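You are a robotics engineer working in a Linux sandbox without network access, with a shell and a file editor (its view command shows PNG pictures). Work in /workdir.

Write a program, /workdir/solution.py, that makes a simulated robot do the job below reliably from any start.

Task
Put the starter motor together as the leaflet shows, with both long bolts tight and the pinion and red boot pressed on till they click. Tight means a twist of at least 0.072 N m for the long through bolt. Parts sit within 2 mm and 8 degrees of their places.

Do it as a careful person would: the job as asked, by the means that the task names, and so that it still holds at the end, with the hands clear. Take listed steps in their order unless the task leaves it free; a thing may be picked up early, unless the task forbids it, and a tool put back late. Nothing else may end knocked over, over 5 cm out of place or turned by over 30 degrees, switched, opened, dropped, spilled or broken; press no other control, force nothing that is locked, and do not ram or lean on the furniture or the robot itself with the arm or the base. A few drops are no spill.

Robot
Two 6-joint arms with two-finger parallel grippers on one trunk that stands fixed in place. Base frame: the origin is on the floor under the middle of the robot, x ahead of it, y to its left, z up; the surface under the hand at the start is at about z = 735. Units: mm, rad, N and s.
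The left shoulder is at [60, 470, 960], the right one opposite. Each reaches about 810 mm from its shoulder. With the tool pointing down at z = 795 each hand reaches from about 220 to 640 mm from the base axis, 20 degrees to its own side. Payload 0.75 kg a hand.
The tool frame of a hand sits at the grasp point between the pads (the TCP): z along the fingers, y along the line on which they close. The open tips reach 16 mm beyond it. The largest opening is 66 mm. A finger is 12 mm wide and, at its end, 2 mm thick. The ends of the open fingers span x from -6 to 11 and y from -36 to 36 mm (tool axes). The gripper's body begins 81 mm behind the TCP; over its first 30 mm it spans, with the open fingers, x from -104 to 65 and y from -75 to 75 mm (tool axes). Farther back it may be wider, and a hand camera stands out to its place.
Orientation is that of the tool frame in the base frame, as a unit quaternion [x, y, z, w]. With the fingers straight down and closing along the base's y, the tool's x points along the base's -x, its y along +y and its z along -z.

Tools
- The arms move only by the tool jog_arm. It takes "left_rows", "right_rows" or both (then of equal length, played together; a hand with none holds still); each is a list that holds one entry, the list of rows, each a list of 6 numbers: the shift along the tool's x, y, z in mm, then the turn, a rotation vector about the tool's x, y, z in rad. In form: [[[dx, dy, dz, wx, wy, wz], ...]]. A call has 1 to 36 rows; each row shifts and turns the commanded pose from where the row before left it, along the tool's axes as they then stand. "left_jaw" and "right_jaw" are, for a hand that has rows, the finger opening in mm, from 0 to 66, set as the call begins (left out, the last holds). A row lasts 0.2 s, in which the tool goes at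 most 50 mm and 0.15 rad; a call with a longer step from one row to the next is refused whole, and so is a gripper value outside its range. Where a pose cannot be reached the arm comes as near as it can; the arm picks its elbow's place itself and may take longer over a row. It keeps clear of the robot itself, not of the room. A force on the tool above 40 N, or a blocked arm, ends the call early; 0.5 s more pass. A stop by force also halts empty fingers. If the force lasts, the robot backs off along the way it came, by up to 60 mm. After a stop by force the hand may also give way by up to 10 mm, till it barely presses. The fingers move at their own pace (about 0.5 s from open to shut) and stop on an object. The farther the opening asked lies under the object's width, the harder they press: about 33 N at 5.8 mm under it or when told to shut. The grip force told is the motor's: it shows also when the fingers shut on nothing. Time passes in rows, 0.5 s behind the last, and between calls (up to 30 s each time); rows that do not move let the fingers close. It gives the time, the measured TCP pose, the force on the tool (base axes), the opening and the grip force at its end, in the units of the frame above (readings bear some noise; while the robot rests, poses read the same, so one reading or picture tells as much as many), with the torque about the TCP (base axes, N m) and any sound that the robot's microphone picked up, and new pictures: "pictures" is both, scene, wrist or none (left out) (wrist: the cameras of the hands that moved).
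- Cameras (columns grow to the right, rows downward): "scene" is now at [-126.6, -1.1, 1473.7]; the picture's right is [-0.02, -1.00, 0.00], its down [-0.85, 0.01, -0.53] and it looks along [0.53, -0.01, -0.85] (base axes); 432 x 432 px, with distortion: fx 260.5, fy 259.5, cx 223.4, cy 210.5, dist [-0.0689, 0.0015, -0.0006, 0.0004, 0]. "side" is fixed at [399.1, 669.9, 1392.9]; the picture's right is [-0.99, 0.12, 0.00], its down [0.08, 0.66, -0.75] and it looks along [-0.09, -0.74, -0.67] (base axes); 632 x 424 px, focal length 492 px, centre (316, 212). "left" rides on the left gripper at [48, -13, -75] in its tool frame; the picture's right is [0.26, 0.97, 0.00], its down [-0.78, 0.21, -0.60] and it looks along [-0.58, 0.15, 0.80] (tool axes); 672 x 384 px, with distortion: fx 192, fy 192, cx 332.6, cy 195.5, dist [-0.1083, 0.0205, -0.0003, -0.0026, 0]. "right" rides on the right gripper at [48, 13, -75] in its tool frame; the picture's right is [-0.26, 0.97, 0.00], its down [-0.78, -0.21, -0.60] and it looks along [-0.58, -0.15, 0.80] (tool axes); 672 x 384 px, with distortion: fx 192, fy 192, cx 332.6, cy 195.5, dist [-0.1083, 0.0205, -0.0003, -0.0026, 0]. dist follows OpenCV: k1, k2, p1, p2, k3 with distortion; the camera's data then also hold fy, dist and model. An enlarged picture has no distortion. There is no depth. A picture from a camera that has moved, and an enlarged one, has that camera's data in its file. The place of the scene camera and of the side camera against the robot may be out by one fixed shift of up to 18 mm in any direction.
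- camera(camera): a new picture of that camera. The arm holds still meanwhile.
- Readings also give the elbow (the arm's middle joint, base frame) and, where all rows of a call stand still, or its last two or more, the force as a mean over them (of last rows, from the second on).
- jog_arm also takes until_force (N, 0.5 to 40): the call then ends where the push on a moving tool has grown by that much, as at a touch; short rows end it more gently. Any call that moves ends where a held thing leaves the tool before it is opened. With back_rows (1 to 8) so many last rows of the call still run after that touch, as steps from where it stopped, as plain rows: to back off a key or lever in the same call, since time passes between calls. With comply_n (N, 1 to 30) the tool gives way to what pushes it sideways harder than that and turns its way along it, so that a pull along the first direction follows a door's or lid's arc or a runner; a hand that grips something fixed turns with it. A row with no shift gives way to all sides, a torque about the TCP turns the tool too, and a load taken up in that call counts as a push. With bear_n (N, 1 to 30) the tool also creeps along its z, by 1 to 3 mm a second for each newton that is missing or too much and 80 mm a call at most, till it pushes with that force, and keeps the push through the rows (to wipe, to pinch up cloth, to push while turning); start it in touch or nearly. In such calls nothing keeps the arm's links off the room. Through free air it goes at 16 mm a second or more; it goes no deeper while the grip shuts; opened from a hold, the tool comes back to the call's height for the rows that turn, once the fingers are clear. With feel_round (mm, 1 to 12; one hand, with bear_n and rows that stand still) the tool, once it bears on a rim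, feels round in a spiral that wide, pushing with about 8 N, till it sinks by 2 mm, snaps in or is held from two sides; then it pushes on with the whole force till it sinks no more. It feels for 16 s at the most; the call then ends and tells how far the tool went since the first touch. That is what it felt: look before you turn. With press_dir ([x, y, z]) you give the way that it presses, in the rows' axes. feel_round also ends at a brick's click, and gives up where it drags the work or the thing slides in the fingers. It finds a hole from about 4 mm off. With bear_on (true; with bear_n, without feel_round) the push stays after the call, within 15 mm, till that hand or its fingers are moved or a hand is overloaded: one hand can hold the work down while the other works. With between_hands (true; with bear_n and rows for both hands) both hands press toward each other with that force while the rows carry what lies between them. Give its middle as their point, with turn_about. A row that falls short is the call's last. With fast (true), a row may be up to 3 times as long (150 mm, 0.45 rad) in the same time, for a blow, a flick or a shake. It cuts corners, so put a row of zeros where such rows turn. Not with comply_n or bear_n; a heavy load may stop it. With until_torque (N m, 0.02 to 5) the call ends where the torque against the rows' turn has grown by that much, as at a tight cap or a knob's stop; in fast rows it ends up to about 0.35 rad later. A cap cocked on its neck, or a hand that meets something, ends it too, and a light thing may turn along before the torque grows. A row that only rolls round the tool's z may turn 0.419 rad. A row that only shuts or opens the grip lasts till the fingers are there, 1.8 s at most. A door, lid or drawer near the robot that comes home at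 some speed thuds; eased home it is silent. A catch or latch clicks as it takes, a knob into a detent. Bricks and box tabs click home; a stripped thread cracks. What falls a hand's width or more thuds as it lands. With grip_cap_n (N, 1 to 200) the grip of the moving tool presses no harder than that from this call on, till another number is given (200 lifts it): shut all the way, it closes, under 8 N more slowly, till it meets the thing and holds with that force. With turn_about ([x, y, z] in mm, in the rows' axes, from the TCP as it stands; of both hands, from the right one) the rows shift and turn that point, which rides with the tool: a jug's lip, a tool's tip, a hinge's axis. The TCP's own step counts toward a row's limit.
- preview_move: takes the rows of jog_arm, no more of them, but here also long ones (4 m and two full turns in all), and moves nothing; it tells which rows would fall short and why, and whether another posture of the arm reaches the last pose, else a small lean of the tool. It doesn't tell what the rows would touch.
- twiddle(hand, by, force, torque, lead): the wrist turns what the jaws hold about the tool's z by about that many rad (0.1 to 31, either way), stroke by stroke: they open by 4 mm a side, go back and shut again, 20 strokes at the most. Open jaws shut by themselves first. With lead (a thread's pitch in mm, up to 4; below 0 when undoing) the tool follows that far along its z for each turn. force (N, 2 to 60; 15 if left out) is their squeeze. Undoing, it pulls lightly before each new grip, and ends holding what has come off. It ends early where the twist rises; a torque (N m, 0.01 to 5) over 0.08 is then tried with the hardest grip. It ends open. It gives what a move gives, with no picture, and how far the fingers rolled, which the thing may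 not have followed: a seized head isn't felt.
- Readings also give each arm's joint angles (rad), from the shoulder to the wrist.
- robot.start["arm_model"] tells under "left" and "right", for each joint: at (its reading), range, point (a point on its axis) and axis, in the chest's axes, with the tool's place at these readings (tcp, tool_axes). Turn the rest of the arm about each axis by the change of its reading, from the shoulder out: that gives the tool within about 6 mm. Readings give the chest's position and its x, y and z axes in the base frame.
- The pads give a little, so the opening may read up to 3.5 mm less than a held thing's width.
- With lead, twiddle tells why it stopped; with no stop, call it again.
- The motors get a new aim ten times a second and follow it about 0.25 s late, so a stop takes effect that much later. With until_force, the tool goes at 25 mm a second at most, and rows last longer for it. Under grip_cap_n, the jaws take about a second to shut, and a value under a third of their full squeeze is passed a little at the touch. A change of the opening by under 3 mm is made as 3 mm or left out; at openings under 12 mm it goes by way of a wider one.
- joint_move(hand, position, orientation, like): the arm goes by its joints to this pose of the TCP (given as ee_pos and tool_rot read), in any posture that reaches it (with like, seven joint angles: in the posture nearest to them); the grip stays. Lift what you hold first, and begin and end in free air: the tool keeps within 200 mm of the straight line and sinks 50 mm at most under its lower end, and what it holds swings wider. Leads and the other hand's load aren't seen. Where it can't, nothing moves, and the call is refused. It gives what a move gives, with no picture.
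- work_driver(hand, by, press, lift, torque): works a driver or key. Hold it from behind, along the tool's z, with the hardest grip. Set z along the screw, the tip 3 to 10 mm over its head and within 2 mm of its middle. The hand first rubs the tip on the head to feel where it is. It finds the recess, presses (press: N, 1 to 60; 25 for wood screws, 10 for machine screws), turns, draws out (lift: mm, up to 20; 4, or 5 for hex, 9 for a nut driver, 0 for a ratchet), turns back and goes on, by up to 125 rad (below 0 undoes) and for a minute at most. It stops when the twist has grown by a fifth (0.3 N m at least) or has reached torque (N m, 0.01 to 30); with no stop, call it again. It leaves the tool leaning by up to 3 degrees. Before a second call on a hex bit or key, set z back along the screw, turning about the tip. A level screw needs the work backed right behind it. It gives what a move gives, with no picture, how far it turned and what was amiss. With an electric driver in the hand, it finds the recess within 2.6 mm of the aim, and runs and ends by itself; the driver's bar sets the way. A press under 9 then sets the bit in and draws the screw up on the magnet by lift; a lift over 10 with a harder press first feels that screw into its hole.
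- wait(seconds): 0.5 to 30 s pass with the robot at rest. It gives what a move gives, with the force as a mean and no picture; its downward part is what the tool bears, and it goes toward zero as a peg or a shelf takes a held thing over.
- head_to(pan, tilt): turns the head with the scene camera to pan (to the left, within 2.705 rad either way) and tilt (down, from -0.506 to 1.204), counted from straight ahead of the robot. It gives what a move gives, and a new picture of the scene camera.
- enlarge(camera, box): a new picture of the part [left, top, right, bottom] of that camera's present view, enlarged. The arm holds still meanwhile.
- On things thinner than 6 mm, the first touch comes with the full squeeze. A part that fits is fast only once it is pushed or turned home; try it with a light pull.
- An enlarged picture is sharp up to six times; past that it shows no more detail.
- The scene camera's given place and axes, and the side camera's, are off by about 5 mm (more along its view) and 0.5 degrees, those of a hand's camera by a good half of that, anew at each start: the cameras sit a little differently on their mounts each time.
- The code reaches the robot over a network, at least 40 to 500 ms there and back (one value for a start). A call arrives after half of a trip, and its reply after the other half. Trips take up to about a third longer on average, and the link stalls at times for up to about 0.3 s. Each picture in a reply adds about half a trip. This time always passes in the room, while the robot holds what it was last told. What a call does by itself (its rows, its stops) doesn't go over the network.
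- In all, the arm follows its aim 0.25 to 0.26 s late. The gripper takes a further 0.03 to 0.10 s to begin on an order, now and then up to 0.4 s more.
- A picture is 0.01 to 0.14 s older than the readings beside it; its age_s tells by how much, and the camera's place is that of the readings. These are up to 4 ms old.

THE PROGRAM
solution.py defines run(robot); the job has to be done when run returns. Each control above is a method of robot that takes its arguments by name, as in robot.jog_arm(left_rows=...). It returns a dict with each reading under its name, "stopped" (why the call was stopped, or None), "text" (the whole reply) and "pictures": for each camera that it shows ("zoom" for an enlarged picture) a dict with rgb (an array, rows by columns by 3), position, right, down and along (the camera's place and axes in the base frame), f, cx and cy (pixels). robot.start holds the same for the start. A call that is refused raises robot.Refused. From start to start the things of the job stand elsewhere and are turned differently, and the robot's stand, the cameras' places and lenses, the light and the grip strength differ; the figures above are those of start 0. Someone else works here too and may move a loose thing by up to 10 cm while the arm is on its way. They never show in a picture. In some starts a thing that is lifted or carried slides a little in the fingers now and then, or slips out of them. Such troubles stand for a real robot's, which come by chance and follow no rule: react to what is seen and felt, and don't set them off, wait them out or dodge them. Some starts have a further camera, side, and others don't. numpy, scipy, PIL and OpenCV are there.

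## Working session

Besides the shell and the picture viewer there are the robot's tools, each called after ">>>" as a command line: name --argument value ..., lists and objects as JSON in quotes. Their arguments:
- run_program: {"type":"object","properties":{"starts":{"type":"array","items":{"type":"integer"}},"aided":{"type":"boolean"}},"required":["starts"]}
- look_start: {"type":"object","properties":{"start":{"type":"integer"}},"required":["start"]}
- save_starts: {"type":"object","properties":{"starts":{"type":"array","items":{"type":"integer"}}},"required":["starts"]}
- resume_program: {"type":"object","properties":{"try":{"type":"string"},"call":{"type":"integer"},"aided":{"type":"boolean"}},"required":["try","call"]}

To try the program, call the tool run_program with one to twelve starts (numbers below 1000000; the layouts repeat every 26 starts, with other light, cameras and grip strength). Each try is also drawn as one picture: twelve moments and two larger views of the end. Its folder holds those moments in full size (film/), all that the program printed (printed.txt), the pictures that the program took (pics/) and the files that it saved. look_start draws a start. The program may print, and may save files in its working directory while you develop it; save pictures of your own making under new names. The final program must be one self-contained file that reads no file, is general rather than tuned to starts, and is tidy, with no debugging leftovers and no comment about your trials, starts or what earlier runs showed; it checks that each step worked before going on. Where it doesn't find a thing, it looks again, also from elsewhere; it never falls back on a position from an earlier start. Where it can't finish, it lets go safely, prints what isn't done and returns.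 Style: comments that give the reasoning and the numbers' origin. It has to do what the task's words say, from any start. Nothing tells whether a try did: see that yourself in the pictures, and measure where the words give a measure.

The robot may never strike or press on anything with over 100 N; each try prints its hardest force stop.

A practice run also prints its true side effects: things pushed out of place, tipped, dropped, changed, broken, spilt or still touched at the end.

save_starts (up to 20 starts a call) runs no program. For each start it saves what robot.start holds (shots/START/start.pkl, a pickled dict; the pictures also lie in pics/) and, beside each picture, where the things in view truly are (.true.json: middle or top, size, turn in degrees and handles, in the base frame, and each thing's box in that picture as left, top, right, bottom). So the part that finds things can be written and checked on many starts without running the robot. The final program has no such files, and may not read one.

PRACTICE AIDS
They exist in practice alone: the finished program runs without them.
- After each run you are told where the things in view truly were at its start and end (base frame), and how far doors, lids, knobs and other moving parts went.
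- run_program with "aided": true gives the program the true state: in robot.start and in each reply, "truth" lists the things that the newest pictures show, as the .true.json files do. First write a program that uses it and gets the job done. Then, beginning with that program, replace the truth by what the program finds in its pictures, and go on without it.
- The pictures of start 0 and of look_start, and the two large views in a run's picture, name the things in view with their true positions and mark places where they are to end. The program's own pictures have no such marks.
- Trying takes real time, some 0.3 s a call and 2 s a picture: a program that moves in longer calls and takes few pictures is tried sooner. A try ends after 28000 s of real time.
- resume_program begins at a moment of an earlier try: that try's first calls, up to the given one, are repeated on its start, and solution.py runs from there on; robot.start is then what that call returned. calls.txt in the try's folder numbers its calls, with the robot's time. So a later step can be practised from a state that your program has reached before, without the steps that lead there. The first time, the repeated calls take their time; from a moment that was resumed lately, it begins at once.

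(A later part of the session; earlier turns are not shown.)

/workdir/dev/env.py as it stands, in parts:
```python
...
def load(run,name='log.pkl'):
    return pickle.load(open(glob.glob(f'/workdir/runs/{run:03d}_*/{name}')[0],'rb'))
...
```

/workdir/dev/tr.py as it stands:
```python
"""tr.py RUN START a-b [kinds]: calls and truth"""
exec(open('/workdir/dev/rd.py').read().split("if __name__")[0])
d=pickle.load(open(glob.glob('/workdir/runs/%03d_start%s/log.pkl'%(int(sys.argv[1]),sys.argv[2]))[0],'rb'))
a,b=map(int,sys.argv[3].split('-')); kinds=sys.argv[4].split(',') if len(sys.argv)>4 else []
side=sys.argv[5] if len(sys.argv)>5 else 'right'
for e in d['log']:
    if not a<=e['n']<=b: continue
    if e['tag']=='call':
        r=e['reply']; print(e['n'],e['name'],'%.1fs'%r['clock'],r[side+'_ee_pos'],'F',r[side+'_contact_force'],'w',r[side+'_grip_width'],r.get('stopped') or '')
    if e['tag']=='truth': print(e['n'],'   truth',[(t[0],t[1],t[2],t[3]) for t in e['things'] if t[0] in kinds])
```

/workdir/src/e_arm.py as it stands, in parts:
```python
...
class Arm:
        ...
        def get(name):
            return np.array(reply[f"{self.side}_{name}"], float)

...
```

```bash
cd /workdir; cat src/e_arm.py
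```

```text
# ---------------------------------------------------------------------------
# One arm: its kinematics, their errors, and moves that allow for joint friction
# ---------------------------------------------------------------------------

MOVING_JOINTS = [0, 1, 3, 4, 5, 6]  # the model's third joint is rigid
WAIST, SHOULDER, ELBOW, FOREARM, PITCH, ROLL = range(6)
UPPER_ARM, LOWER_ARM, HAND_LENGTH = 306.0, 300.0, 200.0  # from the arm model
STRETCH = 597.0  # shoulder to wrist: the elbow is then still bent by 20 degrees
LEAST_RISE = 10 * DEG  # of the upper arm: the shoulder's range ends at 8.7 degrees
# How far the true arm may differ from the read one: offset, sag and play of the six joints (rad;
# the makers speak of 2 to 6 degrees), a shift of the whole arm (mm), and the hand's seat (mm, rad).
ERROR_SPREAD = np.r_[0.02, 0.015, 0.015, 0.04, 0.03, 0.06, [0.01] * 6, [0.004] * 6, [15] * 3, [1] * 3, [0.005] * 3]
STIFFNESS = np.array([143, 220, 340, 62, 148, 8]) * 1e3  # of the joints, N mm per rad; from pressing on the bench


class Trouble(Exception):
    """A step did not go as it should."""


class Lost(Trouble):
    """The motor is not where it was last seen."""


class Missing(Trouble):
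    """A part is nowhere on the bench."""


class Stopped(Trouble):
    """The robot ended a move early."""


class Arm:
    """Joint angles q are always as the motors read them. The true hand lies
    where `true_pose` puts it, once `errors` has been calibrated."""

    def __init__(self, robot, side):
        self.robot, self.side = robot, side
        model = robot.start["arm_model"][side]
        chest = pose(robot.start["chest position"], np.array(robot.start["chest axes"]).T)
        self.rest = np.array(model["at"])[MOVING_JOINTS]
        self.limits = np.array(model["range"])[MOVING_JOINTS]
        self.points = apply(chest, np.array(model["point"])[MOVING_JOINTS])
        self.axes = unit(np.array(model["axis"])[MOVING_JOINTS] @ chest[:3, :3].T)
        self.home = chest @ pose(model["tcp"], Rotation.from_matrix(np.array(model["tool_axes"]).T).as_matrix())
        self.errors = np.zeros(len(ERROR_SPREAD))
        self.drift = np.zeros(6)  # what `dead_band` has learned of this arm
        self.hold, self.clicks = None, 0
        self.take(robot.start)
        self.aim, self.aim_known = self.read, False
        self.lens = robot.start["pictures"][side]
        self.mount = self.told_mount = inv(self.read) @ camera_pose(self.lens)

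    # -- kinematics

    def forward(self, q, jacobian=False):
        R, t, axes, points = np.eye(3), np.zeros(3), [], []
        for axis, point, turn in zip(self.axes, self.points, q - self.rest):
            axes.append(R @ axis)
            points.append(R @ point + t)
            step = rot(axis * turn)
            t, R = t + R @ (point - step @ point), R @ step
        T = pose(t, R) @ self.home
        if not jacobian:
            return T
        axes, arms = np.array(axes).T, (T[:3, 3] - np.array(points)).T
        return T, np.vstack([axes[[1, 2, 0]] * arms[[2, 0, 1]] - axes[[2, 0, 1]] * arms[[1, 2, 0]], axes])

    def inverse(self, T, q):
        """The angles near q at which the model gives T; None if it is out of reach."""
        scale = np.array([1, 1, 1, HAND_LENGTH, HAND_LENGTH, HAND_LENGTH])
        q = np.array(q, float)
        for _ in range(40):
            now, J = self.forward(q, True)
            miss, J = gap(now, T) * scale, J * scale[:, None]
            if np.abs(miss).max() < 0.01:
                return q
            step = np.linalg.solve(J.T @ J + np.eye(6), J.T @ miss)
            q += step * min(1, 0.3 / np.abs(step).max())
        return None

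    def offsets(self, q, errors):
        """True minus read joint angles: a fixed part, and sag and play under the hand's weight."""
        T, J = self.forward(q, True)
        x, y = -0.5 * HAND_LENGTH * T[:2, 2]
        lever = J[2] + J[3] * y - J[4] * x
        return errors[:6] + errors[6:12] * lever / 400 + errors[12:18] * np.tanh(lever / 15)

    def true_pose(self, q, errors=None):
        e = self.errors if errors is None else errors
        return pose(e[18:21]) @ self.forward(q + self.offsets(q, e)) @ pose(e[21:24], rot(e[24:27]))

    def solve(self, T, near=None):
        """The read angles that bring the true hand to T: next to `near`, or else with the elbow up."""
        e = self.errors
        T = pose(-e[18:21]) @ T @ inv(pose(e[21:24], rot(e[24:27])))
        if near is None:
            was, new = (wrist_of(P) - self.points[SHOULDER] for P in (self.home, T))
            swing = wrap(math.atan2(new[1], new[0]) - math.atan2(was[1], was[0]))
            near = np.array([self.rest[WAIST] + swing * self.axes[WAIST, 2], 0.6, 1.4, 0, 1.0, 0])
            near[ROLL] = heading(inv(self.forward(near)) @ T) * (self.axes[ROLL] @ self.home[:3, 2])
        true = self.inverse(T, near + self.offsets(near, e))
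        q = None if true is None else true - self.offsets(true - self.offsets(near, e), e)
        if q is None or (q < self.limits[:, 0]).any() or (q > self.limits[:, 1]).any():
            raise Trouble(f"the {self.side} arm cannot reach")
        return q

    @property
    def shoulder(self):
        return self.points[SHOULDER] + self.errors[18:21]

    def strain(self, T):
        """For an array of tool poses: about 0 if easy, more near the arm's limits, inf beyond them."""
        fingers_way, reach = T[..., :3, 2], wrist_of(T) - self.shoulder
        d = np.linalg.norm(reach, axis=-1)
        rise, slope = (np.arcsin(reach[..., 2] / d) + way * np.arccos(np.clip((d * d + a * a - b * b) / (2 * d * a), -1, 1))
                       for way, a, b in ((1, UPPER_ARM, LOWER_ARM), (-1, LOWER_ARM, UPPER_ARM)))
        forearm = unit(reach * [1, 1, 0]) * np.cos(slope)[..., None] + Z * np.sin(slope)[..., None]
        hinge = unit(np.cross(forearm, fingers_way))
        pitch, roll, twist = (np.arccos(np.clip((a * b).sum(-1), -1, 1)) for a, b in (
            (forearm, fingers_way), (hinge, T[..., :3, 1]), (hinge, unit(np.cross(Z, reach)))))
        # The straighter the elbow, the less exactly the hand comes to rest.
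        cost = (np.maximum(d - 520, 0) / 25) ** 2 + (np.maximum(np.abs(pitch - 1.1) - 0.5, 0) / 0.15) ** 2
        # The wrist locks up when straight, and the hand meets the forearm when bent far.
        able = (d < STRETCH) & (d > 260) & (rise > LEAST_RISE) & (pitch > 0.3) & (pitch < 1.8) & (roll < 2.75) & (twist < 1.5)
        return np.where(able, cost + (roll / 2) ** 4 + twist ** 2, np.inf)

    def within_reach(self, T):
        """T, drawn toward the shoulder as far as it has to be."""
        reach = wrist_of(T) - self.shoulder
        excess = np.linalg.norm(reach[:2]) - math.sqrt(max(STRETCH ** 2 - reach[2] ** 2, 0))
        return pose(-unit(reach * [1, 1, 0]) * max(excess, 0)) @ T

    # -- readings and pictures

    def take(self, reply):
        def get(name):
            return np.array(reply[f"{self.side}_{name}"], float)

        self.reply = reply
        self.clicks += any(sound in str(reply.get("heard")) for sound in ("snap", "click"))
        self.read = pose(get("ee_pos"), Rotation.from_quat(get("tool_rot")).as_matrix())
        # Angles and orientation are good to 0.7 mrad, the position to 0.05 mm: weigh them so.
        angles = get("joint angles")[MOVING_JOINTS]
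        T, J = self.forward(angles, True)
        weight = np.repeat([7e-4 / 0.05, 1], 3) ** 2
        self.q = angles + np.linalg.solve(J.T * weight @ J + np.eye(6), J.T * weight @ gap(T, self.read))
        self.force, self.width, self.squeeze = get("contact_force"), float(get("grip_width")), float(get("grip_force"))
        return reply

    @property
    def tool(self):
        return self.true_pose(self.q)

    @property
    def rolled(self):
        """How far the wrist is rolled about the tool's z."""
        return self.q[ROLL] * np.sign(self.axes[ROLL] @ self.home[:3, 2])

    def view_of(self, picture):
        q = self.inverse(camera_pose(picture) @ inv(self.told_mount), self.q)
        self.q = self.q if q is None else q
        view = View(picture, self.tool @ self.mount)
        view.q, view.tool, view.near = self.q, self.tool, [(fingers(self.width), self.tool)]
        return view

    def look(self, points):
        """A picture, enlarged to just hold these points."""
        frame = zoom_frame(View(self.lens, self.tool @ self.mount), points)
        return self.view_of(self.robot.enlarge(camera=self.side, box=frame)["pictures"]["zoom"])

    # -- moves

    def play(self, commands, jaw=None, **options):
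        """Command these joint angles, one row each."""
        if jaw is not None:
            options[f"{self.side}_jaw"] = float(np.clip(jaw, 0, 66))
        rows = []
        for q in commands:
            start = self.aim
            whole = gap(start, self.forward(q))
            parts = max(1, math.ceil(np.linalg.norm(whole[:3]) / 49), math.ceil(np.linalg.norm(whole[3:]) / 0.148))
            for k in range(parts):
                step = inv(self.aim) @ nudge(start, whole * (k + 1) / parts)
                # The robot reads rows to 0.1 mm and 0.1 mrad; its aim is the sum of what it read.
                shift, turn = step[:3, 3].round(1), rotvec(step[:3, :3]).round(4)
                self.aim = self.aim @ pose(shift, rot(turn))
                rows.append([*shift.tolist(), *turn.tolist()])
        self.send(rows, **options)

    def send(self, rows, **options):
        for first in range(0, len(rows), 36):
            try:
                self.take(self.robot.jog_arm(**{f"{self.side}_rows": [rows[first:first + 36]]}, **options))
            except self.robot.Refused as refusal:
                self.lose_aim()
                raise Trouble(f"a move was refused: {refusal}")
            if self.reply["stopped"] or "out of reach" in self.reply["text"]:
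                self.lose_aim()
                raise Stopped(f"the {self.side} arm stopped: {self.reply['stopped'] or 'out of reach'}")

    def lose_aim(self):
        """The robot has set the aim itself, to about where the hand is."""
        self.aim, self.aim_known = self.read, False

    def find_aim(self):
        """Only joint_move sets the aim outright: send it to where the hand already is."""
        if not self.aim_known:
            aim = self.forward(self.q + self.dead_band(self.q)[0])
            place, turn = aim[:3, 3].round(1), Rotation.from_matrix(aim[:3, :3]).as_quat().round(4)
            try:
                self.take(self.robot.joint_move(hand=self.side, position=place.tolist(), orientation=turn.tolist()))
            except self.robot.Refused:
                return
            self.aim, self.aim_known = pose(place, Rotation.from_quat(turn).as_matrix()), True

    def dead_band(self, q):
        """A joint stays put while its command lies within `friction` of its angle plus `sag`.
        The figures (mrad) come from moving each joint to and fro at several reaches."""
        T, J = self.forward(q, True)
        reach = np.linalg.norm((T[:3, 3] - 150 * T[:3, 2] - self.points[SHOULDER])[:2])
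        sag = np.array([0, 2.9 - 0.059 * reach, -4.7, 0, -1.3, 0]) + [0, 0, 0, 0.03, 0.035, 0] * J[2]
        friction = np.array([2.3, 7 + 0.0272 * reach, 6, 2.1, 4, 2.4])
        return sag / 1000 + self.drift, friction / 1000

    def follow(self, angles, free=True, **options):
        """Take the joints through these angles, each command leading its joint by the
        friction. The last row takes the lead off again, or the joints would creep on."""
        self.find_aim()
        start, last, way, commands = self.q, self.q, np.zeros(6), []
        for q in angles:
            moves = np.abs(q - last) > 6e-4
            way, last = np.where(moves, np.sign(q - last), way), np.where(moves, q, last)
            sag, friction = self.dead_band(q)
            commands.append(q + sag + way * friction)
        self.play(commands + commands[-1:] * 2 + [angles[-1] + sag], **options)
        if free:
            slid = (np.abs(self.q - start) > 0.012) & (np.arange(6) != ROLL)
            self.drift = np.clip(self.drift + 0.15 * slid * np.clip(angles[-1] - self.q, -0.005, 0.005), -0.01, 0.01)
            # Friction explains no wider miss: the robot's aim has then crept away from the sum of the rows.
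            miss = gap(self.read, self.forward(angles[-1]))
            if np.linalg.norm(miss[:3]) > 4 or np.linalg.norm(miss[3:]) > DEG:
                self.aim_known = False

    def line(self, T, start=None, pace=12.0):
        """Joint angles along the straight way to T."""
        q = self.q if start is None else start
        begin = self.true_pose(q)
        whole, angles = gap(begin, T), []
        for share in eased(max(np.linalg.norm(whole[:3]) / pace, np.linalg.norm(whole[3:]) / 0.08)):
            q = self.solve(nudge(begin, whole * share), q)
            angles.append(q)
        return angles

    def sweep(self, start, end):
        """Joint angles along the even turn of all joints from start to end."""
        way = np.linalg.norm(self.forward(end)[:3, 3] - self.forward(start)[:3, 3])
        return [start + (end - start) * share for share in eased(max(way / 32, np.abs(end - start).max() / 0.1))]

    def go(self, T, pace=12.0, **options):
        self.follow(self.line(T, pace=pace), **options)

    def bear(self, push, rows=3):
        """Press straight down from where the hand is. Each joint's command is set off by what
        the push will bend it, so the hand stays put; friction takes up some 7 N of the push."""
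        self.find_aim()
        lever = self.forward(self.q, True)[1][2]
        self.play([self.q + self.dead_band(self.q)[0] - lever * push / STIFFNESS] * rows)

    def roll(self, angle, pace=0.41, **options):
        """Turn the hand about its own axis, all else at rest."""
        count = max(math.ceil(abs(angle) / pace), 1)
        step = round(angle / count, 4)
        self.aim = self.aim @ spin(step * count)
        self.send([[0, 0, 0, 0, 0, step]] * count, **options)

    def set_jaw(self, opening, rows=3, **options):
        self.send([[0] * 6] * rows, **{f"{self.side}_jaw": opening}, **options)

    def settle(self, T, point, across, along, tries):
        """Bring a point of the hand to where it lies for the tool pose T. Each call lands
        about 0.45 mm off at random, so it may take a few; the demands ease off as they go."""
        steady = np.zeros(3)
        for count, ease in enumerate(np.linspace(1, 1.6, tries)):
            miss = apply(T, point) - apply(self.tool, point)
            turned = np.abs(gap(self.tool, T)[3:]).max()
            if math.hypot(*miss[:2]) < across * ease and abs(miss[2]) < along * ease and turned < DEG * ease:
                return
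            # What stays of the miss from call to call is made up for.
            steady = np.clip(steady + 0.25 * miss * (count > 0), -1.2, 1.2)
            self.go(pose(steady) @ T)


def wrist_of(T):
    return T[..., :3, 3] - HAND_LENGTH * T[..., :3, 2]


def eased(steps):
    """Shares of a way of so many full steps, starting and ending gently."""
    if steps < 0.6:
        return np.ones(1)
    n = math.ceil(steps) + 2
    speed = np.minimum(np.minimum(np.arange(n) + 1, n - np.arange(n) - 0.4), 2.5)
    return np.cumsum(speed) / speed.sum()


def zoom_frame(view, points):
    """The box in the camera's whole field that holds the points, in the field's own shape."""
    pixels = view.project(points)
    size = np.array([view.width, view.height])
    low, high = np.clip(pixels.min(0), 0, size), np.clip(pixels.max(0), 0, size)
    half = size * np.clip(((high - low) / size).max(), 1 / 6, 1) / 2
    middle = np.clip((low + high) / 2, half, size - half)
    return [int(round(v)) for v in (*(middle - half), *(middle + half))]


CUBE_DIRECTIONS = unit([d for d in itertools.product((-1, 0, 1), repeat=3) if any(d)])


def ball(centre, radius):
    """Points that stand for a ball, to frame a picture with."""
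    return np.asarray(centre) + radius * CUBE_DIRECTIONS
```

```bash
cd /workdir; python3 dev/tr.py 63 132 1110-1160 boot,bracket left | cut -c1-200 | uniq | head -70
```

```text
1110 jog_arm 2112.8s [317.5, 1.2, 816.3] F [1.0, 0.4, 0.5] w 65.5 
1111    truth [('bracket', [360.0, -5.0, 756.0], -98.0, 0), ('boot', [318.0, 0.0, 766.0], 23.0, 0)]
1112    truth [('bracket', [360.0, -5.0, 756.0], -98.0, 0), ('boot', [318.0, 0.0, 766.0], 23.0, 0)]
1113 jog_arm 2125.2s [310.1, -2.9, 860.5] F [0.4, -2.5, 2.0] w 0.0 
1114 jog_arm 2127.3s [309.4, -2.1, 807.7] F [-1.4, 3.8, -0.8] w 0.0 
1115    truth [('bracket', [360.0, -5.0, 756.0], -98.0, 0), ('boot', [318.0, 0.0, 766.0], 23.0, 0)]
1116 jog_arm 2131.9s [310.3, -0.2, 800.0] F [-1.6, 3.7, -0.8] w 0.0 
1117    truth [('bracket', [360.0, -5.0, 756.0], -98.0, 0), ('boot', [318.0, 0.0, 766.0], 23.0, 0)]
1118 jog_arm 2135.8s [311.6, -0.9, 795.9] F [0.8, 0.9, 0.4] w 0.0 
1119 jog_arm 2137.4s [310.9, -0.6, 794.9] F [-2.2, 3.9, -0.2] w 0.0 
1120 jog_arm 2138.8s [311.7, -1.4, 793.5] F [-0.2, -0.4, 2.1] w 0.0 
1121 jog_arm 2140.3s [312.0, -1.8, 793.1] F [0.4, 0.7, 6.7] w 0.0 
1122 jog_arm 2142.2s [311.3, -1.6, 792.9] F [0.6, -1.7, 12.0] w 0.0 
1123 jog_arm 2144.1s [310.0, -1.3, 792.5] F [0.6, -1.4, 18.9] w 0.0 
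1124 jog_arm 2146.0s [310.1, -0.6, 792.3] F [2.7, -4.5, 25.2] w 0.0 
1125 jog_arm 2146.9s [310.0, -0.5, 792.3] F [0.5, -1.7, 26.7] w 0.0 
1126 joint_move 2147.8s [310.6, -0.6, 793.4] F [-0.8, 2.2, 1.2] w 0.0 
1127 jog_arm 2148.9s [310.1, -0.4, 792.2] F [2.9, -5.9, 26.6] w 0.0 
1128 joint_move 2149.9s [310.6, -0.2, 793.5] F [-1.2, 2.6, 2.9] w 0.0 
1129 jog_arm 2151.0s [309.8, 0.3, 792.5] F [3.5, -7.6, 24.3] w 0.0 
1130 joint_move 2151.9s [310.3, -0.0, 793.4] F [-0.4, 1.4, 3.0] w 0.0 
1131 jog_arm 2153.0s [309.7, 0.8, 792.5] F [5.6, -10.1, 22.6] w 0.0 
1132 joint_move 2154.0s [310.0, 0.5, 793.5] F [-1.6, 1.5, 1.5] w 0.0 
1133 jog_arm 2155.0s [309.2, 1.1, 792.6] F [5.7, -10.3, 21.9] w 0.0 
1134 joint_move 2156.0s [309.4, 0.7, 793.6] F [-1.8, 2.8, -0.3] w 0.0 
1135 jog_arm 2157.3s [309.3, 0.0, 793.9] F [1.2, -2.6, -1.0] w 0.0 
1136 jog_arm 2159.8s [309.8, -0.5, 843.0] F [0.1, -2.3, -0.7] w 0.0 
1137 jog_arm 2161.3s [309.4, -0.5, 843.1] F [-0.8, 1.6, -0.8] w 8.1 
1138 jog_arm 2163.4s [309.1, -1.1, 859.6] F [1.3, -2.7, -0.4] w 8.1 
1139 jog_arm 2166.5s [310.1, -1.7, 807.0] F [-1.0, 1.7, -0.3] w 0.0 
1140    truth [('bracket', [360.0, -5.0, 756.0], -98.0, 0), ('boot', [318.0, 1.0, 766.0], 19.0, 0)]
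1141    truth [('bracket', [360.0, -5.0, 756.0], -98.0, 0), ('boot', [318.0, 1.0, 766.0], 19.0, 0)]
1142    truth [('bracket', [360.0, -5.0, 756.0], -98.0, 0), ('boot', [318.0, 1.0, 766.0], 19.0, 0)]
1143 jog_arm 2176.2s [310.1, 1.1, 796.2] F [-1.9, 3.2, -1.5] w 0.0 
1144    truth [('bracket', [360.0, -5.0, 756.0], -98.0, 0), ('boot', [318.0, 1.0, 766.0], 19.0, 0)]
1145 jog_arm 2179.9s [310.2, -1.1, 796.7] F [-0.4, -0.2, -0.4] w 0.0 
1146 jog_arm 2181.4s [309.7, 0.4, 794.7] F [-0.4, 1.9, -0.6] w 0.0 
1147 jog_arm 2182.9s [310.1, -0.5, 793.3] F [0.4, -1.4, 0.8] w 0.0 
1148 jog_arm 2184.3s [310.0, -0.9, 793.1] F [-1.0, 1.4, 3.5] w 0.0 
1149 jog_arm 2186.2s [308.4, -1.0, 792.7] F [-0.1, -0.5, 11.0] w 0.0 
1150 jog_arm 2188.1s [307.6, -0.5, 792.0] F [2.9, -3.0, 19.6] w 0.0 
1151 jog_arm 2190.1s [307.5, -0.3, 791.9] F [1.5, -3.0, 24.8] w 0.0 
1152 jog_arm 2191.0s [307.5, -0.2, 791.9] F [1.5, -2.6, 24.7] w 0.0 
1153 joint_move 2191.9s [307.9, -0.5, 792.8] F [-0.4, 1.8, 3.4] w 0.0 
1154 jog_arm 2193.0s [307.5, 0.4, 791.7] F [2.7, -5.5, 22.8] w 0.0 
1155 joint_move 2194.0s [308.0, 0.1, 792.7] F [-0.6, 1.8, 3.8] w 0.0 
1156 jog_arm 2195.0s [307.4, 0.9, 791.9] F [5.3, -9.5, 23.8] w 0.0 
1157 joint_move 2196.0s [307.9, 1.2, 793.2] F [-1.0, 3.1, 1.5] w 0.0 
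1158 jog_arm 2197.1s [307.2, 1.4, 792.3] F [4.2, -8.7, 22.4] w 0.0 
1159 joint_move 2198.1s [307.5, 1.5, 793.1] F [-1.0, 1.4, 1.9] w 0.0 
1160 jog_arm 2198.9s [306.5, 2.2, 792.1] F [1.3, -1.5, 19.7] w 0.0 
```

```bash
cd /workdir; cat dev/helpers.py; cat dev/t8.py; cat dev/x3.py
```

```text
# ---- dev helpers
import pickle, time, traceback, copy
np.set_printoptions(precision=2,suppress=True,linewidth=170)
LOG=[]
def slim(r): return {k:v for k,v in r.items() if k not in('pictures','text','truth')}
def pack(pic): return {**pic,'rgb':cv2.imencode('.png',pic['rgb'])[1]}
def save(robot,name='log.pkl',**kw):
    pickle.dump(dict(start=dict(robot.start),log=LOG,**kw),open(name,'wb'))
KINDS={'bracket':BRACKET,'bearing':BEARING,'holder':HOLDER,'brush':BRUSH,'armature':ARMATURE,'ring':RING,'housing':HOUSING,'shim':SHIM,'cover':COVER,'bolt':BOLT,'pinion':PINION,'boot':BOOT}
def truth_parts(truth):
    out=[]
    for t in truth:
        k=KINDS.get(t['name'].split()[-1])
        if k:
            p=Part(k); p.T=pose(t['centre'])@spin((t['yaw']+90)*DEG)@pose(-k.middle); p.truth=t
            if k is BRACKET: p.T=pose([*t['centre'][:2],745])@spin((t['yaw']+90)*DEG)
            out.append(p)
    return out
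def odd(t): return [l for l in t.split('\n') if not l.startswith(('left','right','clock','chest','head','stops so far'))]
ROBOT=[None]; EVENTS=[]
class Recorder:
    def __init__(s,robot): s._r=robot; s.start=robot.start; s.Refused=robot.Refused; s.n=0; s.clock=0; s.limit=1800; ROBOT[0]=s
    def __getattr__(s,name):
        f=getattr(s._r,name)
        def call(**k):
            if s.n>s.limit: raise RuntimeError('call limit')
            r=f(**k); s.n+=1; s.clock=r.get('clock',s.clock)
            if name not in('enlarge','camera','head_to'):
                kk={a:b for a,b in k.items() if 'rows' not in a}
                LOG.append(dict(tag='call',name=name,n=s.n,args=kk,text=r['text'] if name!='jog_arm' or r['stopped'] or 'bear_n' in k or odd(r['text']) else None,reply=slim(r)))
            else:
                s.pic=list(r['pictures'].values())[0]
                try:
                    tr=r.get('truth') or []; tr=tr['things'] if isinstance(tr,dict) else tr
                    if tr: LOG.append(dict(tag='truth',n=s.n,things=[(t['name'].split()[-1],t.get('centre'),t.get('yaw'),t.get('tilt')) for t in tr if t['name'].split()[-1] in KINDS]))
                except Exception: pass
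                if k.get('camera')=='scene': LOG.append(dict(tag='tile',n=s.n,pic=pack(s.pic)))
            return r
        return call
def note(what,kind=None,view=None,fit=None,**kw):
    r=ROBOT[0]; e=dict(tag='note',what=what,kind=kind and kind.name,n=r.n,t=r.clock,**kw)
    if 'solids' in e: e['solids']=[(p.kind.name,p.in_motor) for p in JOB[0].fitted]
    if view is not None:
        if not hasattr(view,'packed'): view.packed=dict(rgb=cv2.imencode('.jpg',view.rgb,[cv2.IMWRITE_JPEG_QUALITY,97,cv2.IMWRITE_JPEG_SAMPLING_FACTOR,cv2.IMWRITE_JPEG_SAMPLING_FACTOR_444])[1],f=view.f[0],fy=view.f[1],cx=view.centre[0],cy=view.centre[1],dist=view.dist)
        e.update(pic=view.packed,cam=view.T,tool=view.tool,w=getattr(view,'width_',None),hand=np.array([h.corners for h in view.near[0][0]][0]))
        j=JOB[0]; e['world']=[(p.kind.name,p.T) for p in j.room.parts if p.T is not None]; e['board']=j.room.board
        e['held']=j.hold and (j.hold.part.kind.name,j.hold.T)
    if fit is not None: e.update(T=fit.T,share=fit.share,length=fit.length)
    if view is None and JOB[0]: e['state']=dump_state(JOB[0])
    LOG.append(e)
JOB=[None]

def dump_state(j):
    A=[dict(errors=a.errors.copy(),mount=a.mount,drift=a.drift.copy(),aim=a.aim,aim_known=a.aim_known,q=a.q,clicks=a.clicks,read=a.read,width=a.width,force=a.force) for a in j.arms]
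    h=j.hold
    return dict(arms=A,parts=[{k:(list(v) if isinstance(v,list) else copy.deepcopy(v)) for k,v in vars(p).items() if k not in('kind','mishaps')} for p in j.room.parts],board=j.room.board,walls=[w.corners for w in j.room.walls[1:]],clutter=j.room.clutter,home=j.home,
        scene=j.scene and (j.scene.T,j.scene.f,j.scene.centre,j.scene.dist,j.scene.rgb.shape),
        hold=h and dict(arm=j.arms.index(h.arm),part=j.room.parts.index(h.part),grasp=tuple(h.grasp),rest={k:v for k,v in vars(h).items() if k not in('arm','part','grasp')}))
def resume_job(robot,run,call):
    """robot: the live one; returns (Recorder, Job) in the state logged at that call"""
    d=pickle.load(open('/workdir/runs/%s/log.pkl'%run,'rb')); now=robot.start
    robot=Recorder(robot); robot.start=d['start']; robot.n=call; job=JOB[0]=Job(robot)
    S=[e['state'] for e in d['log'] if 'state' in e and e['n']==call]
    if not S:
        for a in job.arms: a.take(now); a.lose_aim()
        return robot,job
    S=S[-1]
    for a,s in zip(job.arms,S['arms']): vars(a).update(s)
    for p,s in zip(job.room.parts,S['parts']): vars(p).update(s)
    job.room.board=S['board']; job.room.walls+= [Hull(c,False) for c in S['walls']]; job.room.clutter=S['clutter']; job.home=S.get('home')
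    T,f,c,dist,shape=S['scene']; job.scene=View(dict(rgb=np.zeros(shape,np.uint8),f=f[0],fy=f[1],cx=c[0],cy=c[1],dist=dist),T)
    if S['hold']:
        h=S['hold']; H=job.arms[h['arm']].hold=Hold.__new__(Hold); vars(H).update(h['rest'],arm=job.arms[h['arm']],part=job.room.parts[h['part']],grasp=Grasp(*h['grasp']))
    return robot,job
def go_on(robot,job,first=0):
    try:
        for i,(what,action) in list(enumerate(job.tasks()))[first:]:
            note('begin',None,task=i); action(); save(robot)
        note('end'); print('DONE')
    except Trouble as e: print('GAVE UP',what,e)
    except Exception as e: print(traceback.format_exc()[-500:])
    try: job.stand_back()
    except Exception as e: print(traceback.format_exc()[-300:])
    save(robot); print('cpu %.0f'%time.process_time())
def undo(job,bolt):
    """dev: how far past its seat the bolt was"""
    seat=job.reach_over(bolt); arm=seat.arm; note('undo0',BOLT,y=bolt.in_motor[1,3]); total=0
    arm.go(up(3)@arm.tool); arm.roll(2.7-arm.rolled); job.track(seat); a0=job.head_angle(seat)
    for k in range(5):
        job.take_head(seat,Stroke(2.5,0.9,0,0,0)); arm.bear(16,2); rows=[]
        for i in range(7):
            with contextlib.suppress(Stopped): arm.roll(-0.1,0.034)
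            z=arm.read[:3,2]; rows.append((arm.rolled,gap(arm.read,arm.aim)[3:]@z,np.dot(arm.reply[arm.side+'_wrist_torque'],z)))
        note('undo',BOLT,rows=np.array(rows),y=bolt.in_motor[1,3])
        arm.bear(0,2); arm.set_jaw(HEAD_ROOM,rows=1); job.track(seat)
        a1=job.head_angle(seat); total+=wrap(a1-a0-20*DEG,90*DEG)+20*DEG; a0=a1
        if total>125*DEG: break
    bolt.crept=[]; job.room.lift_clear(arm)
def run(robot):
    robot=Recorder(robot); job=JOB[0]=Job(robot); plain=job.tighten
    def tighten():
        plain(); save(robot)
        if job.clock<1900:
            first,second=(p for p in job.fitted if p.kind is BOLT)
            bolt=first if int(robot.start['left_ee_pos'][0]*10)%2 else second
            try: undo(job,bolt)
            except Trouble as e: print('undo',e); job.recover(e,False)
            bolt.crept=[]; job.persist(job.make_tight,bolt)
    job.tighten=tighten
    go_on(robot,job)
def run(robot):
    robot,job=resume_job(robot,'047_start26',345)
    d=pickle.load(open('/workdir/runs/047_start26/log.pkl','rb'))
    now=robot._r.start; robot.n=358
    ring=job.hold.part; ring.T=job.hold.T; job.hold.arm.hold=None
    for a in job.arms: a.take(now); a.lose_aim()
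    for p in job.room.parts: p.mishaps=[]
    robot.limit=robot.n+110
    try:
        job.carry_out(STEPS[5]); note('end'); print('DONE')
    except Trouble as e: print('GAVE UP',e)
    except Exception as e: print(traceback.format_exc()[-700:])
    save(robot); print('cpu %.0f'%time.process_time())
```

```bash
cd /workdir; ls runs/063_start132 | head; grep -n "^112[4-9] \|^113[0-3] " runs/063_start132/calls.txt | cut -c1-400; python3 - <<'E'
import pickle
d=pickle.load(open('runs/063_start132/log.pkl','rb'))
for e in d['log']:
    if e['tag']=='call' and 1122<=e['n']<=1129:
        print(e['n'],e['name'],e['reply'].get('left_joint angles'),e.get('text'),[k for k in e])
E
```

```text
calls.txt
film
film.png
log.pkl
pics
printed.txt
solution.py
1124:1124 2146.0 s jog_arm
1125:1125 2146.9 s jog_arm
1126:1126 2147.8 s joint_move
1127:1127 2148.9 s jog_arm
1128:1128 2149.9 s joint_move
1129:1129 2151.0 s jog_arm
1130:1130 2151.9 s joint_move
1131:1131 2153.0 s jog_arm
1132:1132 2154.0 s joint_move
1133:1133 2155.0 s jog_arm
1122 jog_arm [1.18, 0.799, 0.0, 1.262, -0.311, 1.049, -1.545] None ['tag', 'name', 'n', 'args', 'text', 'reply']
1123 jog_arm [1.18, 0.799, 0.0, 1.262, -0.305, 1.049, -1.545] None ['tag', 'name', 'n', 'args', 'text', 'reply']
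1124 jog_arm [1.18, 0.799, 0.0, 1.264, -0.305, 1.051, -1.545] None ['tag', 'name', 'n', 'args', 'text', 'reply']
1125 jog_arm [1.18, 0.798, 0.0, 1.267, -0.307, 1.047, -1.545] None ['tag', 'name', 'n', 'args', 'text', 'reply']
1126 joint_move [1.18, 0.796, 0.0, 1.265, -0.307, 1.051, -1.546] clock: 2147.8
left_ee_pos: [310.6, -0.6, 793.4]
left_tool_rot: [0.982, 0.132, 0.134, -0.009]
left_contact_force: [-0.8, 2.2, 1.2]
left_wrist_torque: [-0.11, -0.07, -0.03]
left_grip_width: 0.0
left_grip_force: 26.2
left_joint angles: [1.18, 0.796, 0.0, 1.265, -0.307, 1.051, -1.546]
left_elbow: [158.1, 233.1, 1127.0]
right_ee_pos: [313.7, -497.6, 961.6]
right_tool_rot: [-0.13, 0.991, -0.001, 0.0]
right_contact_force: [0.3, 0.5, -0.7]
right_wrist_torque: [0.01, -0.04, -0.01]
right_grip_width: 65.5
right_grip_force: 0.1
right_joint angles: [-0.108, -0.283, 0.0, 2.206, -0.002, 1.218, -0.368]
right_elbow: [34.1, -467.0, 1265.1]
chest position: [-0.1, -0.1, 959.8]
chest axes: [[1.0, 0.0, 0.0], [0.0, 1.0, 0.0], [0.0, 0.0, 1.0]]
head pan, tilt: [0.0, 0.901] ['tag', 'name', 'n', 'args', 'text', 'reply']
1127 jog_arm [1.18, 0.794, 0.0, 1.272, -0.307, 1.042, -1.545] None ['tag', 'name', 'n', 'args', 'text', 'reply']
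1128 joint_move [1.18, 0.792, 0.0, 1.272, -0.307, 1.044, -1.546] clock: 2149.9
left_ee_pos: [310.6, -0.2, 793.5]
left_tool_rot: [0.982, 0.131, 0.134, -0.008]
left_contact_force: [-1.2, 2.6, 2.9]
left_wrist_torque: [-0.11, -0.08, -0.08]
left_grip_width: 0.0
left_grip_force: 25.7
left_joint angles: [1.18, 0.792, 0.0, 1.272, -0.307, 1.044, -1.546]
left_elbow: [157.0, 233.9, 1128.0]
right_ee_pos: [313.7, -497.6, 961.6]
right_tool_rot: [-0.13, 0.991, -0.001, 0.0]
right_contact_force: [-0.8, -0.2, -0.3]
right_wrist_torque: [0.0, 0.02, 0.02]
right_grip_width: 65.5
right_grip_force: 0.1
right_joint angles: [-0.108, -0.283, 0.0, 2.206, -0.002, 1.218, -0.368]
right_elbow: [34.1, -467.0, 1265.1]
chest position: [-0.1, -0.1, 959.8]
chest axes: [[1.0, 0.0, 0.0], [0.0, 1.0, 0.0], [0.0, 0.0, 1.0]]
head pan, tilt: [0.0, 0.901] ['tag', 'name', 'n', 'args', 'text', 'reply']
1129 jog_arm [1.18, 0.792, 0.0, 1.276, -0.309, 1.04, -1.545] None ['tag', 'name', 'n', 'args', 'text', 'reply']
```

```bash
cd /workdir; python3 - <<'E'
import pickle
d=pickle.load(open('runs/063_start132/log.pkl','rb'))
m=d['start']['arm_model']['left']
print(m['range'],m['at'])
E
grep -rn "out of reach" runs/*/printed.txt | head -5; python3 dev/tr.py 63 130 1205-1232 boot left | cut -c1-200 | uniq; python3 - <<'E'
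import pickle
d=pickle.load(open('/workdir/runs/063_start130/log.pkl','rb'))
for e in d['log']:
    if e['tag']=='call' and 1218<=e['n']<=1226:
        print(e['n'],e['name'],e['reply'].get('left_joint angles'),[ (k,v) for k,v in e['reply'].items() if not k.startswith(('left','right','chest','head','clock'))])
E
```

```text
[[-3.05433, 3.05433], [-1.81514, 1.22173], [0.0, 0.0], [0.03491, 3.10669], [-3.05433, 3.05433], [-1.8326, 2.19911], [-3.05433, 3.05433]] [0.72763, 0.21101, 0.0, 1.46712, 0.00105, 1.47637, 0.72518]
runs/029_start2/printed.txt:12:left hand out of reach, approached as far as the arm can: row 6 (row 6: the arm can't take that pose from this posture; short by 4.0 mm and 0.052 rad)
runs/036_start2/printed.txt:6:    raise Trouble(f"the {self.side} arm stopped: {self.reply['stopped'] or 'out of reach'}")
runs/036_start2/printed.txt:7:<run_path>.Trouble: the left arm stopped: out of reach
runs/041_start2/printed.txt:5:    raise Trouble(f"the {self.side} arm stopped: {self.reply['stopped'] or 'out of reach'}")
runs/044_start2/printed.txt:31:    raise Trouble(f"the {self.side} arm stopped: {self.reply['stopped'] or 'out of reach'}")
1205 jog_arm 2358.4s [314.0, -23.6, 824.3] F [0.4, -0.8, 0.7] w 11.6 
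1206 jog_arm 2360.1s [313.4, -23.1, 806.4] F [-1.2, 2.9, -0.6] w 11.6 
1207    truth [('boot', [319.0, -24.0, 793.0], -117.0, 0)]
1208    truth [('boot', [319.0, -24.0, 793.0], -117.0, 0)]
1209 jog_arm 2365.1s [315.1, -23.2, 793.1] F [0.1, -3.3, -0.4] w 14.2 
1210 jog_arm 2366.6s [315.2, -22.1, 793.4] F [-1.7, 2.3, -1.0] w 14.2 
1211    truth [('boot', [321.0, -23.0, 780.0], -117.0, 1)]
1212    truth [('boot', [321.0, -23.0, 780.0], -117.0, 1)]
1213 jog_arm 2371.1s [314.6, -22.8, 793.8] F [0.6, -1.1, -0.6] w 14.2 
1214 jog_arm 2372.8s [315.0, -24.5, 790.0] F [0.6, -0.3, -0.4] w 14.3 
1215 jog_arm 2374.3s [317.6, -25.0, 788.1] F [1.2, -2.1, 0.5] w 14.4 
1216 jog_arm 2376.0s [317.3, -23.9, 787.5] F [-1.6, 4.1, 1.0] w 14.4 
1217 jog_arm 2377.5s [314.9, -22.8, 791.8] F [0.8, -1.7, -0.2] w 14.3 
1218    truth [('boot', [320.0, -23.0, 781.0], -114.0, 6)]
1219    truth [('boot', [320.0, -23.0, 781.0], -114.0, 6)]
1220 jog_arm 2382.1s [315.4, -23.8, 788.5] F [-0.1, 0.1, -1.1] w 14.3 
1221 jog_arm 2383.7s [315.3, -23.6, 788.6] F [0.1, -2.2, 0.1] w 14.3 
1222 jog_arm 2385.2s [313.5, -23.3, 788.2] F [0.8, -2.1, -0.4] w 14.3 
1223 jog_arm 2386.9s [315.5, -26.1, 786.9] F [0.5, -0.8, 2.0] w 14.4 
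1224 jog_arm 2387.8s [315.6, -26.2, 787.0] F [-1.6, 4.1, 4.6] w 14.4 
1225 jog_arm 2389.1s [315.6, -26.3, 787.0] F [-0.8, 3.4, 3.9] w 14.4 
1226 joint_move 2390.1s [315.5, -26.6, 786.9] F [-0.1, 1.4, 1.2] w 14.4 
1227 jog_arm 2392.8s [315.9, -26.5, 848.0] F [0.8, -0.8, 0.4] w 14.4 
1228 jog_arm 2396.3s [315.9, -24.0, 802.6] F [1.4, -3.6, 0.1] w 14.4 
1229    truth [('boot', [322.0, -24.0, 793.0], -111.0, 2)]
1230    truth [('boot', [322.0, -24.0, 793.0], -111.0, 2)]
1231 jog_arm 2400.3s [315.7, -23.8, 802.7] F [1.7, -2.5, -1.5] w 14.4 
1232 jog_arm 2402.9s [315.1, -22.9, 850.0] F [1.7, -1.0, -1.0] w 14.4 
1220 jog_arm [1.225, 0.805, 0.0, 1.307, -0.489, 0.892, -1.862] [('stopped', None)]
1221 jog_arm [1.227, 0.803, 0.0, 1.311, -0.496, 0.892, -1.855] [('stopped', None)]
1222 jog_arm [1.229, 0.801, 0.0, 1.314, -0.496, 0.892, -1.854] [('stopped', None)]
1223 jog_arm [1.229, 0.812, 0.0, 1.3, -0.497, 0.89, -1.848] [('stopped', None)]
1224 jog_arm [1.229, 0.812, 0.0, 1.3, -0.497, 0.888, -1.848] [('stopped', None)]
1225 jog_arm [1.229, 0.812, 0.0, 1.3, -0.497, 0.888, -1.848] [('stopped', None)]
1226 joint_move [1.229, 0.812, 0.0, 1.3, -0.496, 0.888, -1.847] [('stopped', None)]
```

```bash
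cd /workdir; cat src/d_hand.py src/g_room.py; cat dev/f4.py | head -40
```

```text
# ---------------------------------------------------------------------------
# The hand's shape in the tool frame, measured on pictures of it
# ---------------------------------------------------------------------------

TIP = 16.0  # the fingertips' z
TIP_MIDDLE = 3.5  # the x of the middle of their 10 mm edge
# Cross sections of a finger: z, x from and to, y from and to (outward from the tip's inner face).
FINGER_SECTIONS = [(TIP, -1.5, 8.5, -0.12, 1.65), (-4, -8.5, 12.43, 1.84, 10.54), (-26, -17, 17.5, 3.9, 20),
                   (-33, -20, 22, 4.6, 23), (-45, -26, 30, 5.5, 27), (-56, -23, 24, 4, 27), (-78, -21, 21, 3, 26)]
PALM = [box(-25, 23, -77, 77, -110, -77, False),  # the rail that the fingers run on
        box(20, 69, -26, 26, -102, -67, False),  # the camera
        box(-108, -20, -28, 28, -155, -81, False),  # an empty camera mount
        box(-38, 38, -42, 42, -240, -105, False)]  # motors and wrist


@functools.lru_cache(maxsize=64)
def finger_pair(opening):
    solids = []
    for side in (-1, 1):
        for first, last in ((0, 1), (1, 2), (2, 6)):
            corners = [(x, side * (opening / 2 + y), z) for z, x0, x1, y0, y1 in FINGER_SECTIONS[first:last + 1]
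                       for x in (x1, x0) for y in (y0, y1)]
            solids.append(Hull(corners, False))
            if first == 0:
                # The edges near the tip that the hand's camera sees.
                solids[-1].lines = [solids[-1].corners[[a, b]] for a, b in ((0, 2), (0, 1), (2, 6), (1, 5), (0, 4))]
    return solids


def fingers(opening):
    return finger_pair(round(opening, 1))


def hand_axes(yaw, tilt, roll=0.0):
    """Tool axes with the fingers down and the camera looking along yaw; tilt
    leans the fingers toward yaw, roll leans them sideways."""
    return rot(Z * yaw) @ rot(-Y * tilt) @ rot(X * roll) @ np.diag([-1.0, 1.0, -1.0])


# ---------------------------------------------------------------------------
# What lies where, and ways for a hand that keep clear of it
# ---------------------------------------------------------------------------

BENCH_Z = 735.0  # the height given for the work surface; the arms are calibrated to it
BOARD_Z = BENCH_Z + BOARD_THICKNESS
PLATFORM = box(-400, 205, -700, 700, 700, 812, False)  # the robot's own base plate
FAR = 30.0  # clearances beyond this are not told apart
MOST_TILT = 58 * DEG  # of a hand that grips something; beyond it the hand's body meets the bench


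class Part:
    def __init__(self, kind):
        self.kind = kind
        self.T = None  # its pose, as last seen
        self.in_motor = None  # its pose in the bracket's frame, once it is fitted
        self.mishaps = []  # (arm, tool axes) of the grasps that did not hold
        self.crept = []  # of a bolt: how far it turned in each stroke since the fingers began to slip

    @property
    def body(self):
        return self.kind.solids, self.T

    @property
    def centre(self):
        return apply(self.T, self.kind.middle)


class Room:
    def __init__(self):
        self.bracket = Part(BRACKET)
        self.parts = [self.bracket]
        self.board = None
        self.walls = [PLATFORM]
        self.fixture_cloud = surface(FIXTURES, 3.5)
        self.clutter = np.zeros((0, 3))

    def cloud(self, without=()):
        """Points on everything that stands on the bench."""
        clouds = [apply(p.T, p.kind.cloud) for p in self.parts if p.T is not None and p not in without]
        if self.board is not None:
            clouds.append(apply(self.board, self.fixture_cloud))
        return np.vstack([self.clutter] + clouds)

    def bodies(self, without=(), near=None):
        """What can hide something near this point."""
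        return [(FIXTURES, self.board)] + [p.body for p in self.parts if p.T is not None and p not in without
                                           and np.linalg.norm((p.centre - near)[:2]) < 90]

    def floor(self, points):
        """The height of board or bench under each point."""
        local = apply(inv(self.board), points) * [1, 1, 0] - Z
        return np.where(BOARD.distance(local.reshape(-1, 3)) < 0, BOARD_Z, BENCH_Z)

    def on_rest(self, kind, T):
        foot = apply(inv(self.board), T[:3, 3])
        return T[2, 2] > 0.95 and any(np.abs(foot - rest).max() < 7 and abs(foot[2] - rest[2]) < 3.5
                                      for rest in RESTS.get(kind, ()))

    def lay(self, kind, R, view, pixel):
        """The pose, turned as R, of a thing that rests with its middle on this line of sight."""
        T = pose(view.at_height(pixel, BOARD_Z + kind.size / 2)[0]) @ R @ pose(-kind.middle)
        for _ in range(3):
            points = apply(T, kind.outline)
            middle = apply(T, kind.middle)
            T = pose(view.at_height(pixel, middle[2] - (points[:, 2] - self.floor(points)).min())[0] - middle) @ T
        return T

    def lies(self, kind, view, pixel):
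        """All the ways in which a kind can rest on this line of sight."""
        turns = rest_poses(kind)
        x, y, _ = apply(inv(self.board), view.at_height(pixel, BOARD_Z + kind.size / 2)[0])
        # On the board's edge it may have tipped outward, onto the bench.
        for beyond, outward in ((abs(x) - BOARD_SIZE[0], X * np.sign(x)), (abs(y) - BOARD_SIZE[1], Y * np.sign(y))):
            if abs(beyond) < kind.radius + 8:
                hinge = np.cross(Z, self.board[:3, :3] @ outward)
                turns += [pose(axes=rot(hinge * tilt * DEG)) @ R for tilt in (18, 38) for R in standing_poses(kind)]
        return [self.lay(kind, R, view, pixel) for R in turns]

    def headroom(self, points):
        """The least distance of the points from bench, board and walls."""
        least = min(points[:, 2].min() - BENCH_Z, *(wall.distance(points).min() for wall in self.walls))
        if self.board is not None:
            least = min(least, BOARD.distance(apply(inv(self.board), points)).min())
        return least

    def clearance(self, T, hulls, cloud):
        """The least distance of these solids, carried by the tool at T, from the room and the cloud."""
        least = min(FAR, self.headroom(apply(T, np.vstack([hull.corners for hull in hulls]))))
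        local = apply(inv(T), cloud[np.abs(cloud[:, :2] - T[:2, 3]).max(1) < 220])
        for hull in hulls:
            close = local[local[:, 2] < hull.corners[:, 2].max() + least]
            close = close[((close > hull.corners.min(0) - least) & (close < hull.corners.max(0) + least)).all(1)]
            if len(close):
                least = min(least, hull.distance(close).min())
        return least

    def travel(self, arm, T, margin=14.0, jaw=None):
        """Go to T by the lowest way that keeps the margin: up, across and down."""
        # Only the hand's shape is checked, so the forearm has to stay above it.
        if angle_between(T[:3, 2], -Z) > MOST_TILT + 10 * DEG:
            raise Trouble(f"the {arm.side} hand would have to lie too flat")
        hulls = fingers(max(arm.width, jaw or 0)) + PALM + ([arm.hold.hull] if arm.hold else [])
        cloud = self.cloud()
        if jaw and jaw > arm.width + 2 and self.clearance(arm.tool, fingers(jaw), cloud) < 4:
            self.lift_clear(arm, jaw)
        start = arm.tool
        ends = [self.clearance(P, hulls, cloud) for P in (start, T)]

        def clear(angles, least):
            return all(self.clearance(arm.true_pose(q), hulls, cloud) >= least for q in angles)

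        for rise in (0, 15, 30, 50, 75, 100, 130, 170, 220):
            level = min(start[2, 3], T[2, 3]) + rise
            high = [arm.within_reach(up(level - P[2, 3]) @ P) if level > P[2, 3] + 1 else P for P in (start, T)]
            rising = [] if high[0] is start else arm.line(high[0], pace=22)
            across = arm.sweep(rising[-1] if rising else arm.q, arm.solve(high[1]))
            between = [(a + b) / 2 for a, b in zip(across, across[1:])]
            if clear(across + between, min(margin, *(end + rise / 2 - 1 for end in ends))):
                sinking = [] if high[1] is T else arm.line(T, across[-1], pace=22)
                if clear(rising, min(ends[0], margin) - 2) and clear(sinking, min(ends[1], margin) - 2):
                    return arm.follow(rising + across + sinking, jaw=jaw)
        raise Trouble(f"no clear way for the {arm.side} arm")

    def lift_clear(self, arm, jaw=0):
        """Straight up, till the fingers and what they hold are free of everything, also when opened to `jaw`."""
        hulls, cloud = fingers(max(arm.width, jaw)) + ([arm.hold.hull] if arm.hold else []), self.cloud()
        rise = next((h for h in range(18, 120, 6) if self.clearance(up(h) @ arm.tool, hulls, cloud) > 7), 120)
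        arm.go(arm.within_reach(up(rise) @ arm.tool))

    def viewpoints(self, arm, point, distance, yaws, tilts, roll=0.0, margin=20.0):
        """Tool poses that point the fingers at a place from this far off, the easiest first."""
        away = point - arm.shoulder
        poses = np.array([pose(point, hand_axes(math.atan2(away[1], away[0]) + yaw * DEG, tilt * DEG, roll * DEG))
                          @ pose((-12, 0, -TIP - distance)) for yaw in yaws for tilt in tilts])
        cost = arm.strain(poses) + [(yaw - yaws[0]) ** 2 / 900 + (tilt - tilts[0]) ** 2 / 100
                                    for yaw in yaws for tilt in tilts]
        cloud = self.cloud()
        for i in np.argsort(cost):
            if np.isfinite(cost[i]) and self.clearance(poses[i], fingers(66) + PALM, cloud) >= margin:
                yield cost[i], poses[i]

    def park(self, arm):
        """Off to its own side, out of the other arm's way and the head camera's sight."""
        place = arm.points[SHOULDER] + [260, 40 * np.sign(arm.shoulder[1]), 0]
        if np.linalg.norm(arm.tool[:3, 3] - place) > 40:
            self.travel(arm, pose(place, hand_axes(-0.3 * np.sign(arm.shoulder[1]), 0)), margin=25, jaw=None if arm.hold else 66)
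exec(open('/workdir/dev/rd.py').read().split("if __name__")[0])
import time
class Fake:
    Refused=RuntimeError
    def __init__(s,start): s.start=start
def job_at(run,s,n):
    d=pickle.load(open('/workdir/runs/%03d_start%d/log.pkl'%(run,s),'rb'))
    n=max(e['n'] for e in d['log'] if 'state' in e and e['n']<=n)
    return resume_job(Fake(d['start']),'%03d_start%d'%(run,s),n)[1]
def show(p): return p and '%s lean %d cost %.1f tilt %.0f'%(p.arm.side,p.grasp.lean,p.cost,math.degrees(math.acos(-(p.target@p.grasp.T)[2,2])))
if __name__=='__main__':
    j=job_at(59,9,147); part=[p for p in j.room.parts if p.kind is BRUSH][0]
    part.T=nudge(j.course(STEPS[2],0),np.r_[.3,-2.8,4.8,-46.4*DEG,0,0]); print(part.T[:3,3],j.bracket.T[:3,3])
    P=Planner(j.room,j.arms,part); w=j.wish(BRUSH); print('brush',show(P.move(part.T,*w)),show(P.detour(part.centre,*w)))
    j=job_at(59,10,441); part=[p for p in j.room.parts if p.kind is BOLT and p.in_motor is None][0]
    w=j.wish(BOLT); p=Planner(j.room,j.arms,part).move(part.T,*w); print('bolt in block',show(p),(p.target@p.grasp.T)[:3,0])
    part.T=nudge(j.course(STEPS[10],0),np.r_[-1.9,-3.8,.8,-4.5*DEG,3.2*DEG,0])
    P=Planner(j.room,j.arms,part); print('bolt askew',show(P.move(part.T,*w)))
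    for yaw in (0,90,180,270):
        part.T=pose((420,-170,749.5))@spin(yaw*DEG)@pose(axes=rot(Y*91.5*DEG))@pose(-BOLT.middle); t=time.time()
        P=Planner(j.room,j.arms,part); print('lying',yaw,show(P.move(part.T,*w)),show(P.detour(part.centre,*w)),'%.0fs'%(time.time()-t))
    import collections; M=collections.defaultdict(list)
    for f in glob.glob('/workdir/runs/05[69]*/log.pkl')+glob.glob('/workdir/runs/047*/log.pkl'):
        for e in pickle.load(open(f,'rb'))['log']:
            if e.get('what')=='inspect' and e['share']>.35 and e['off'][2]<1.8: M[e['kind']].append(np.hypot(*e['off'][:2]))
    for k,v in M.items(): print(k,np.sort(v)[-4:])
```

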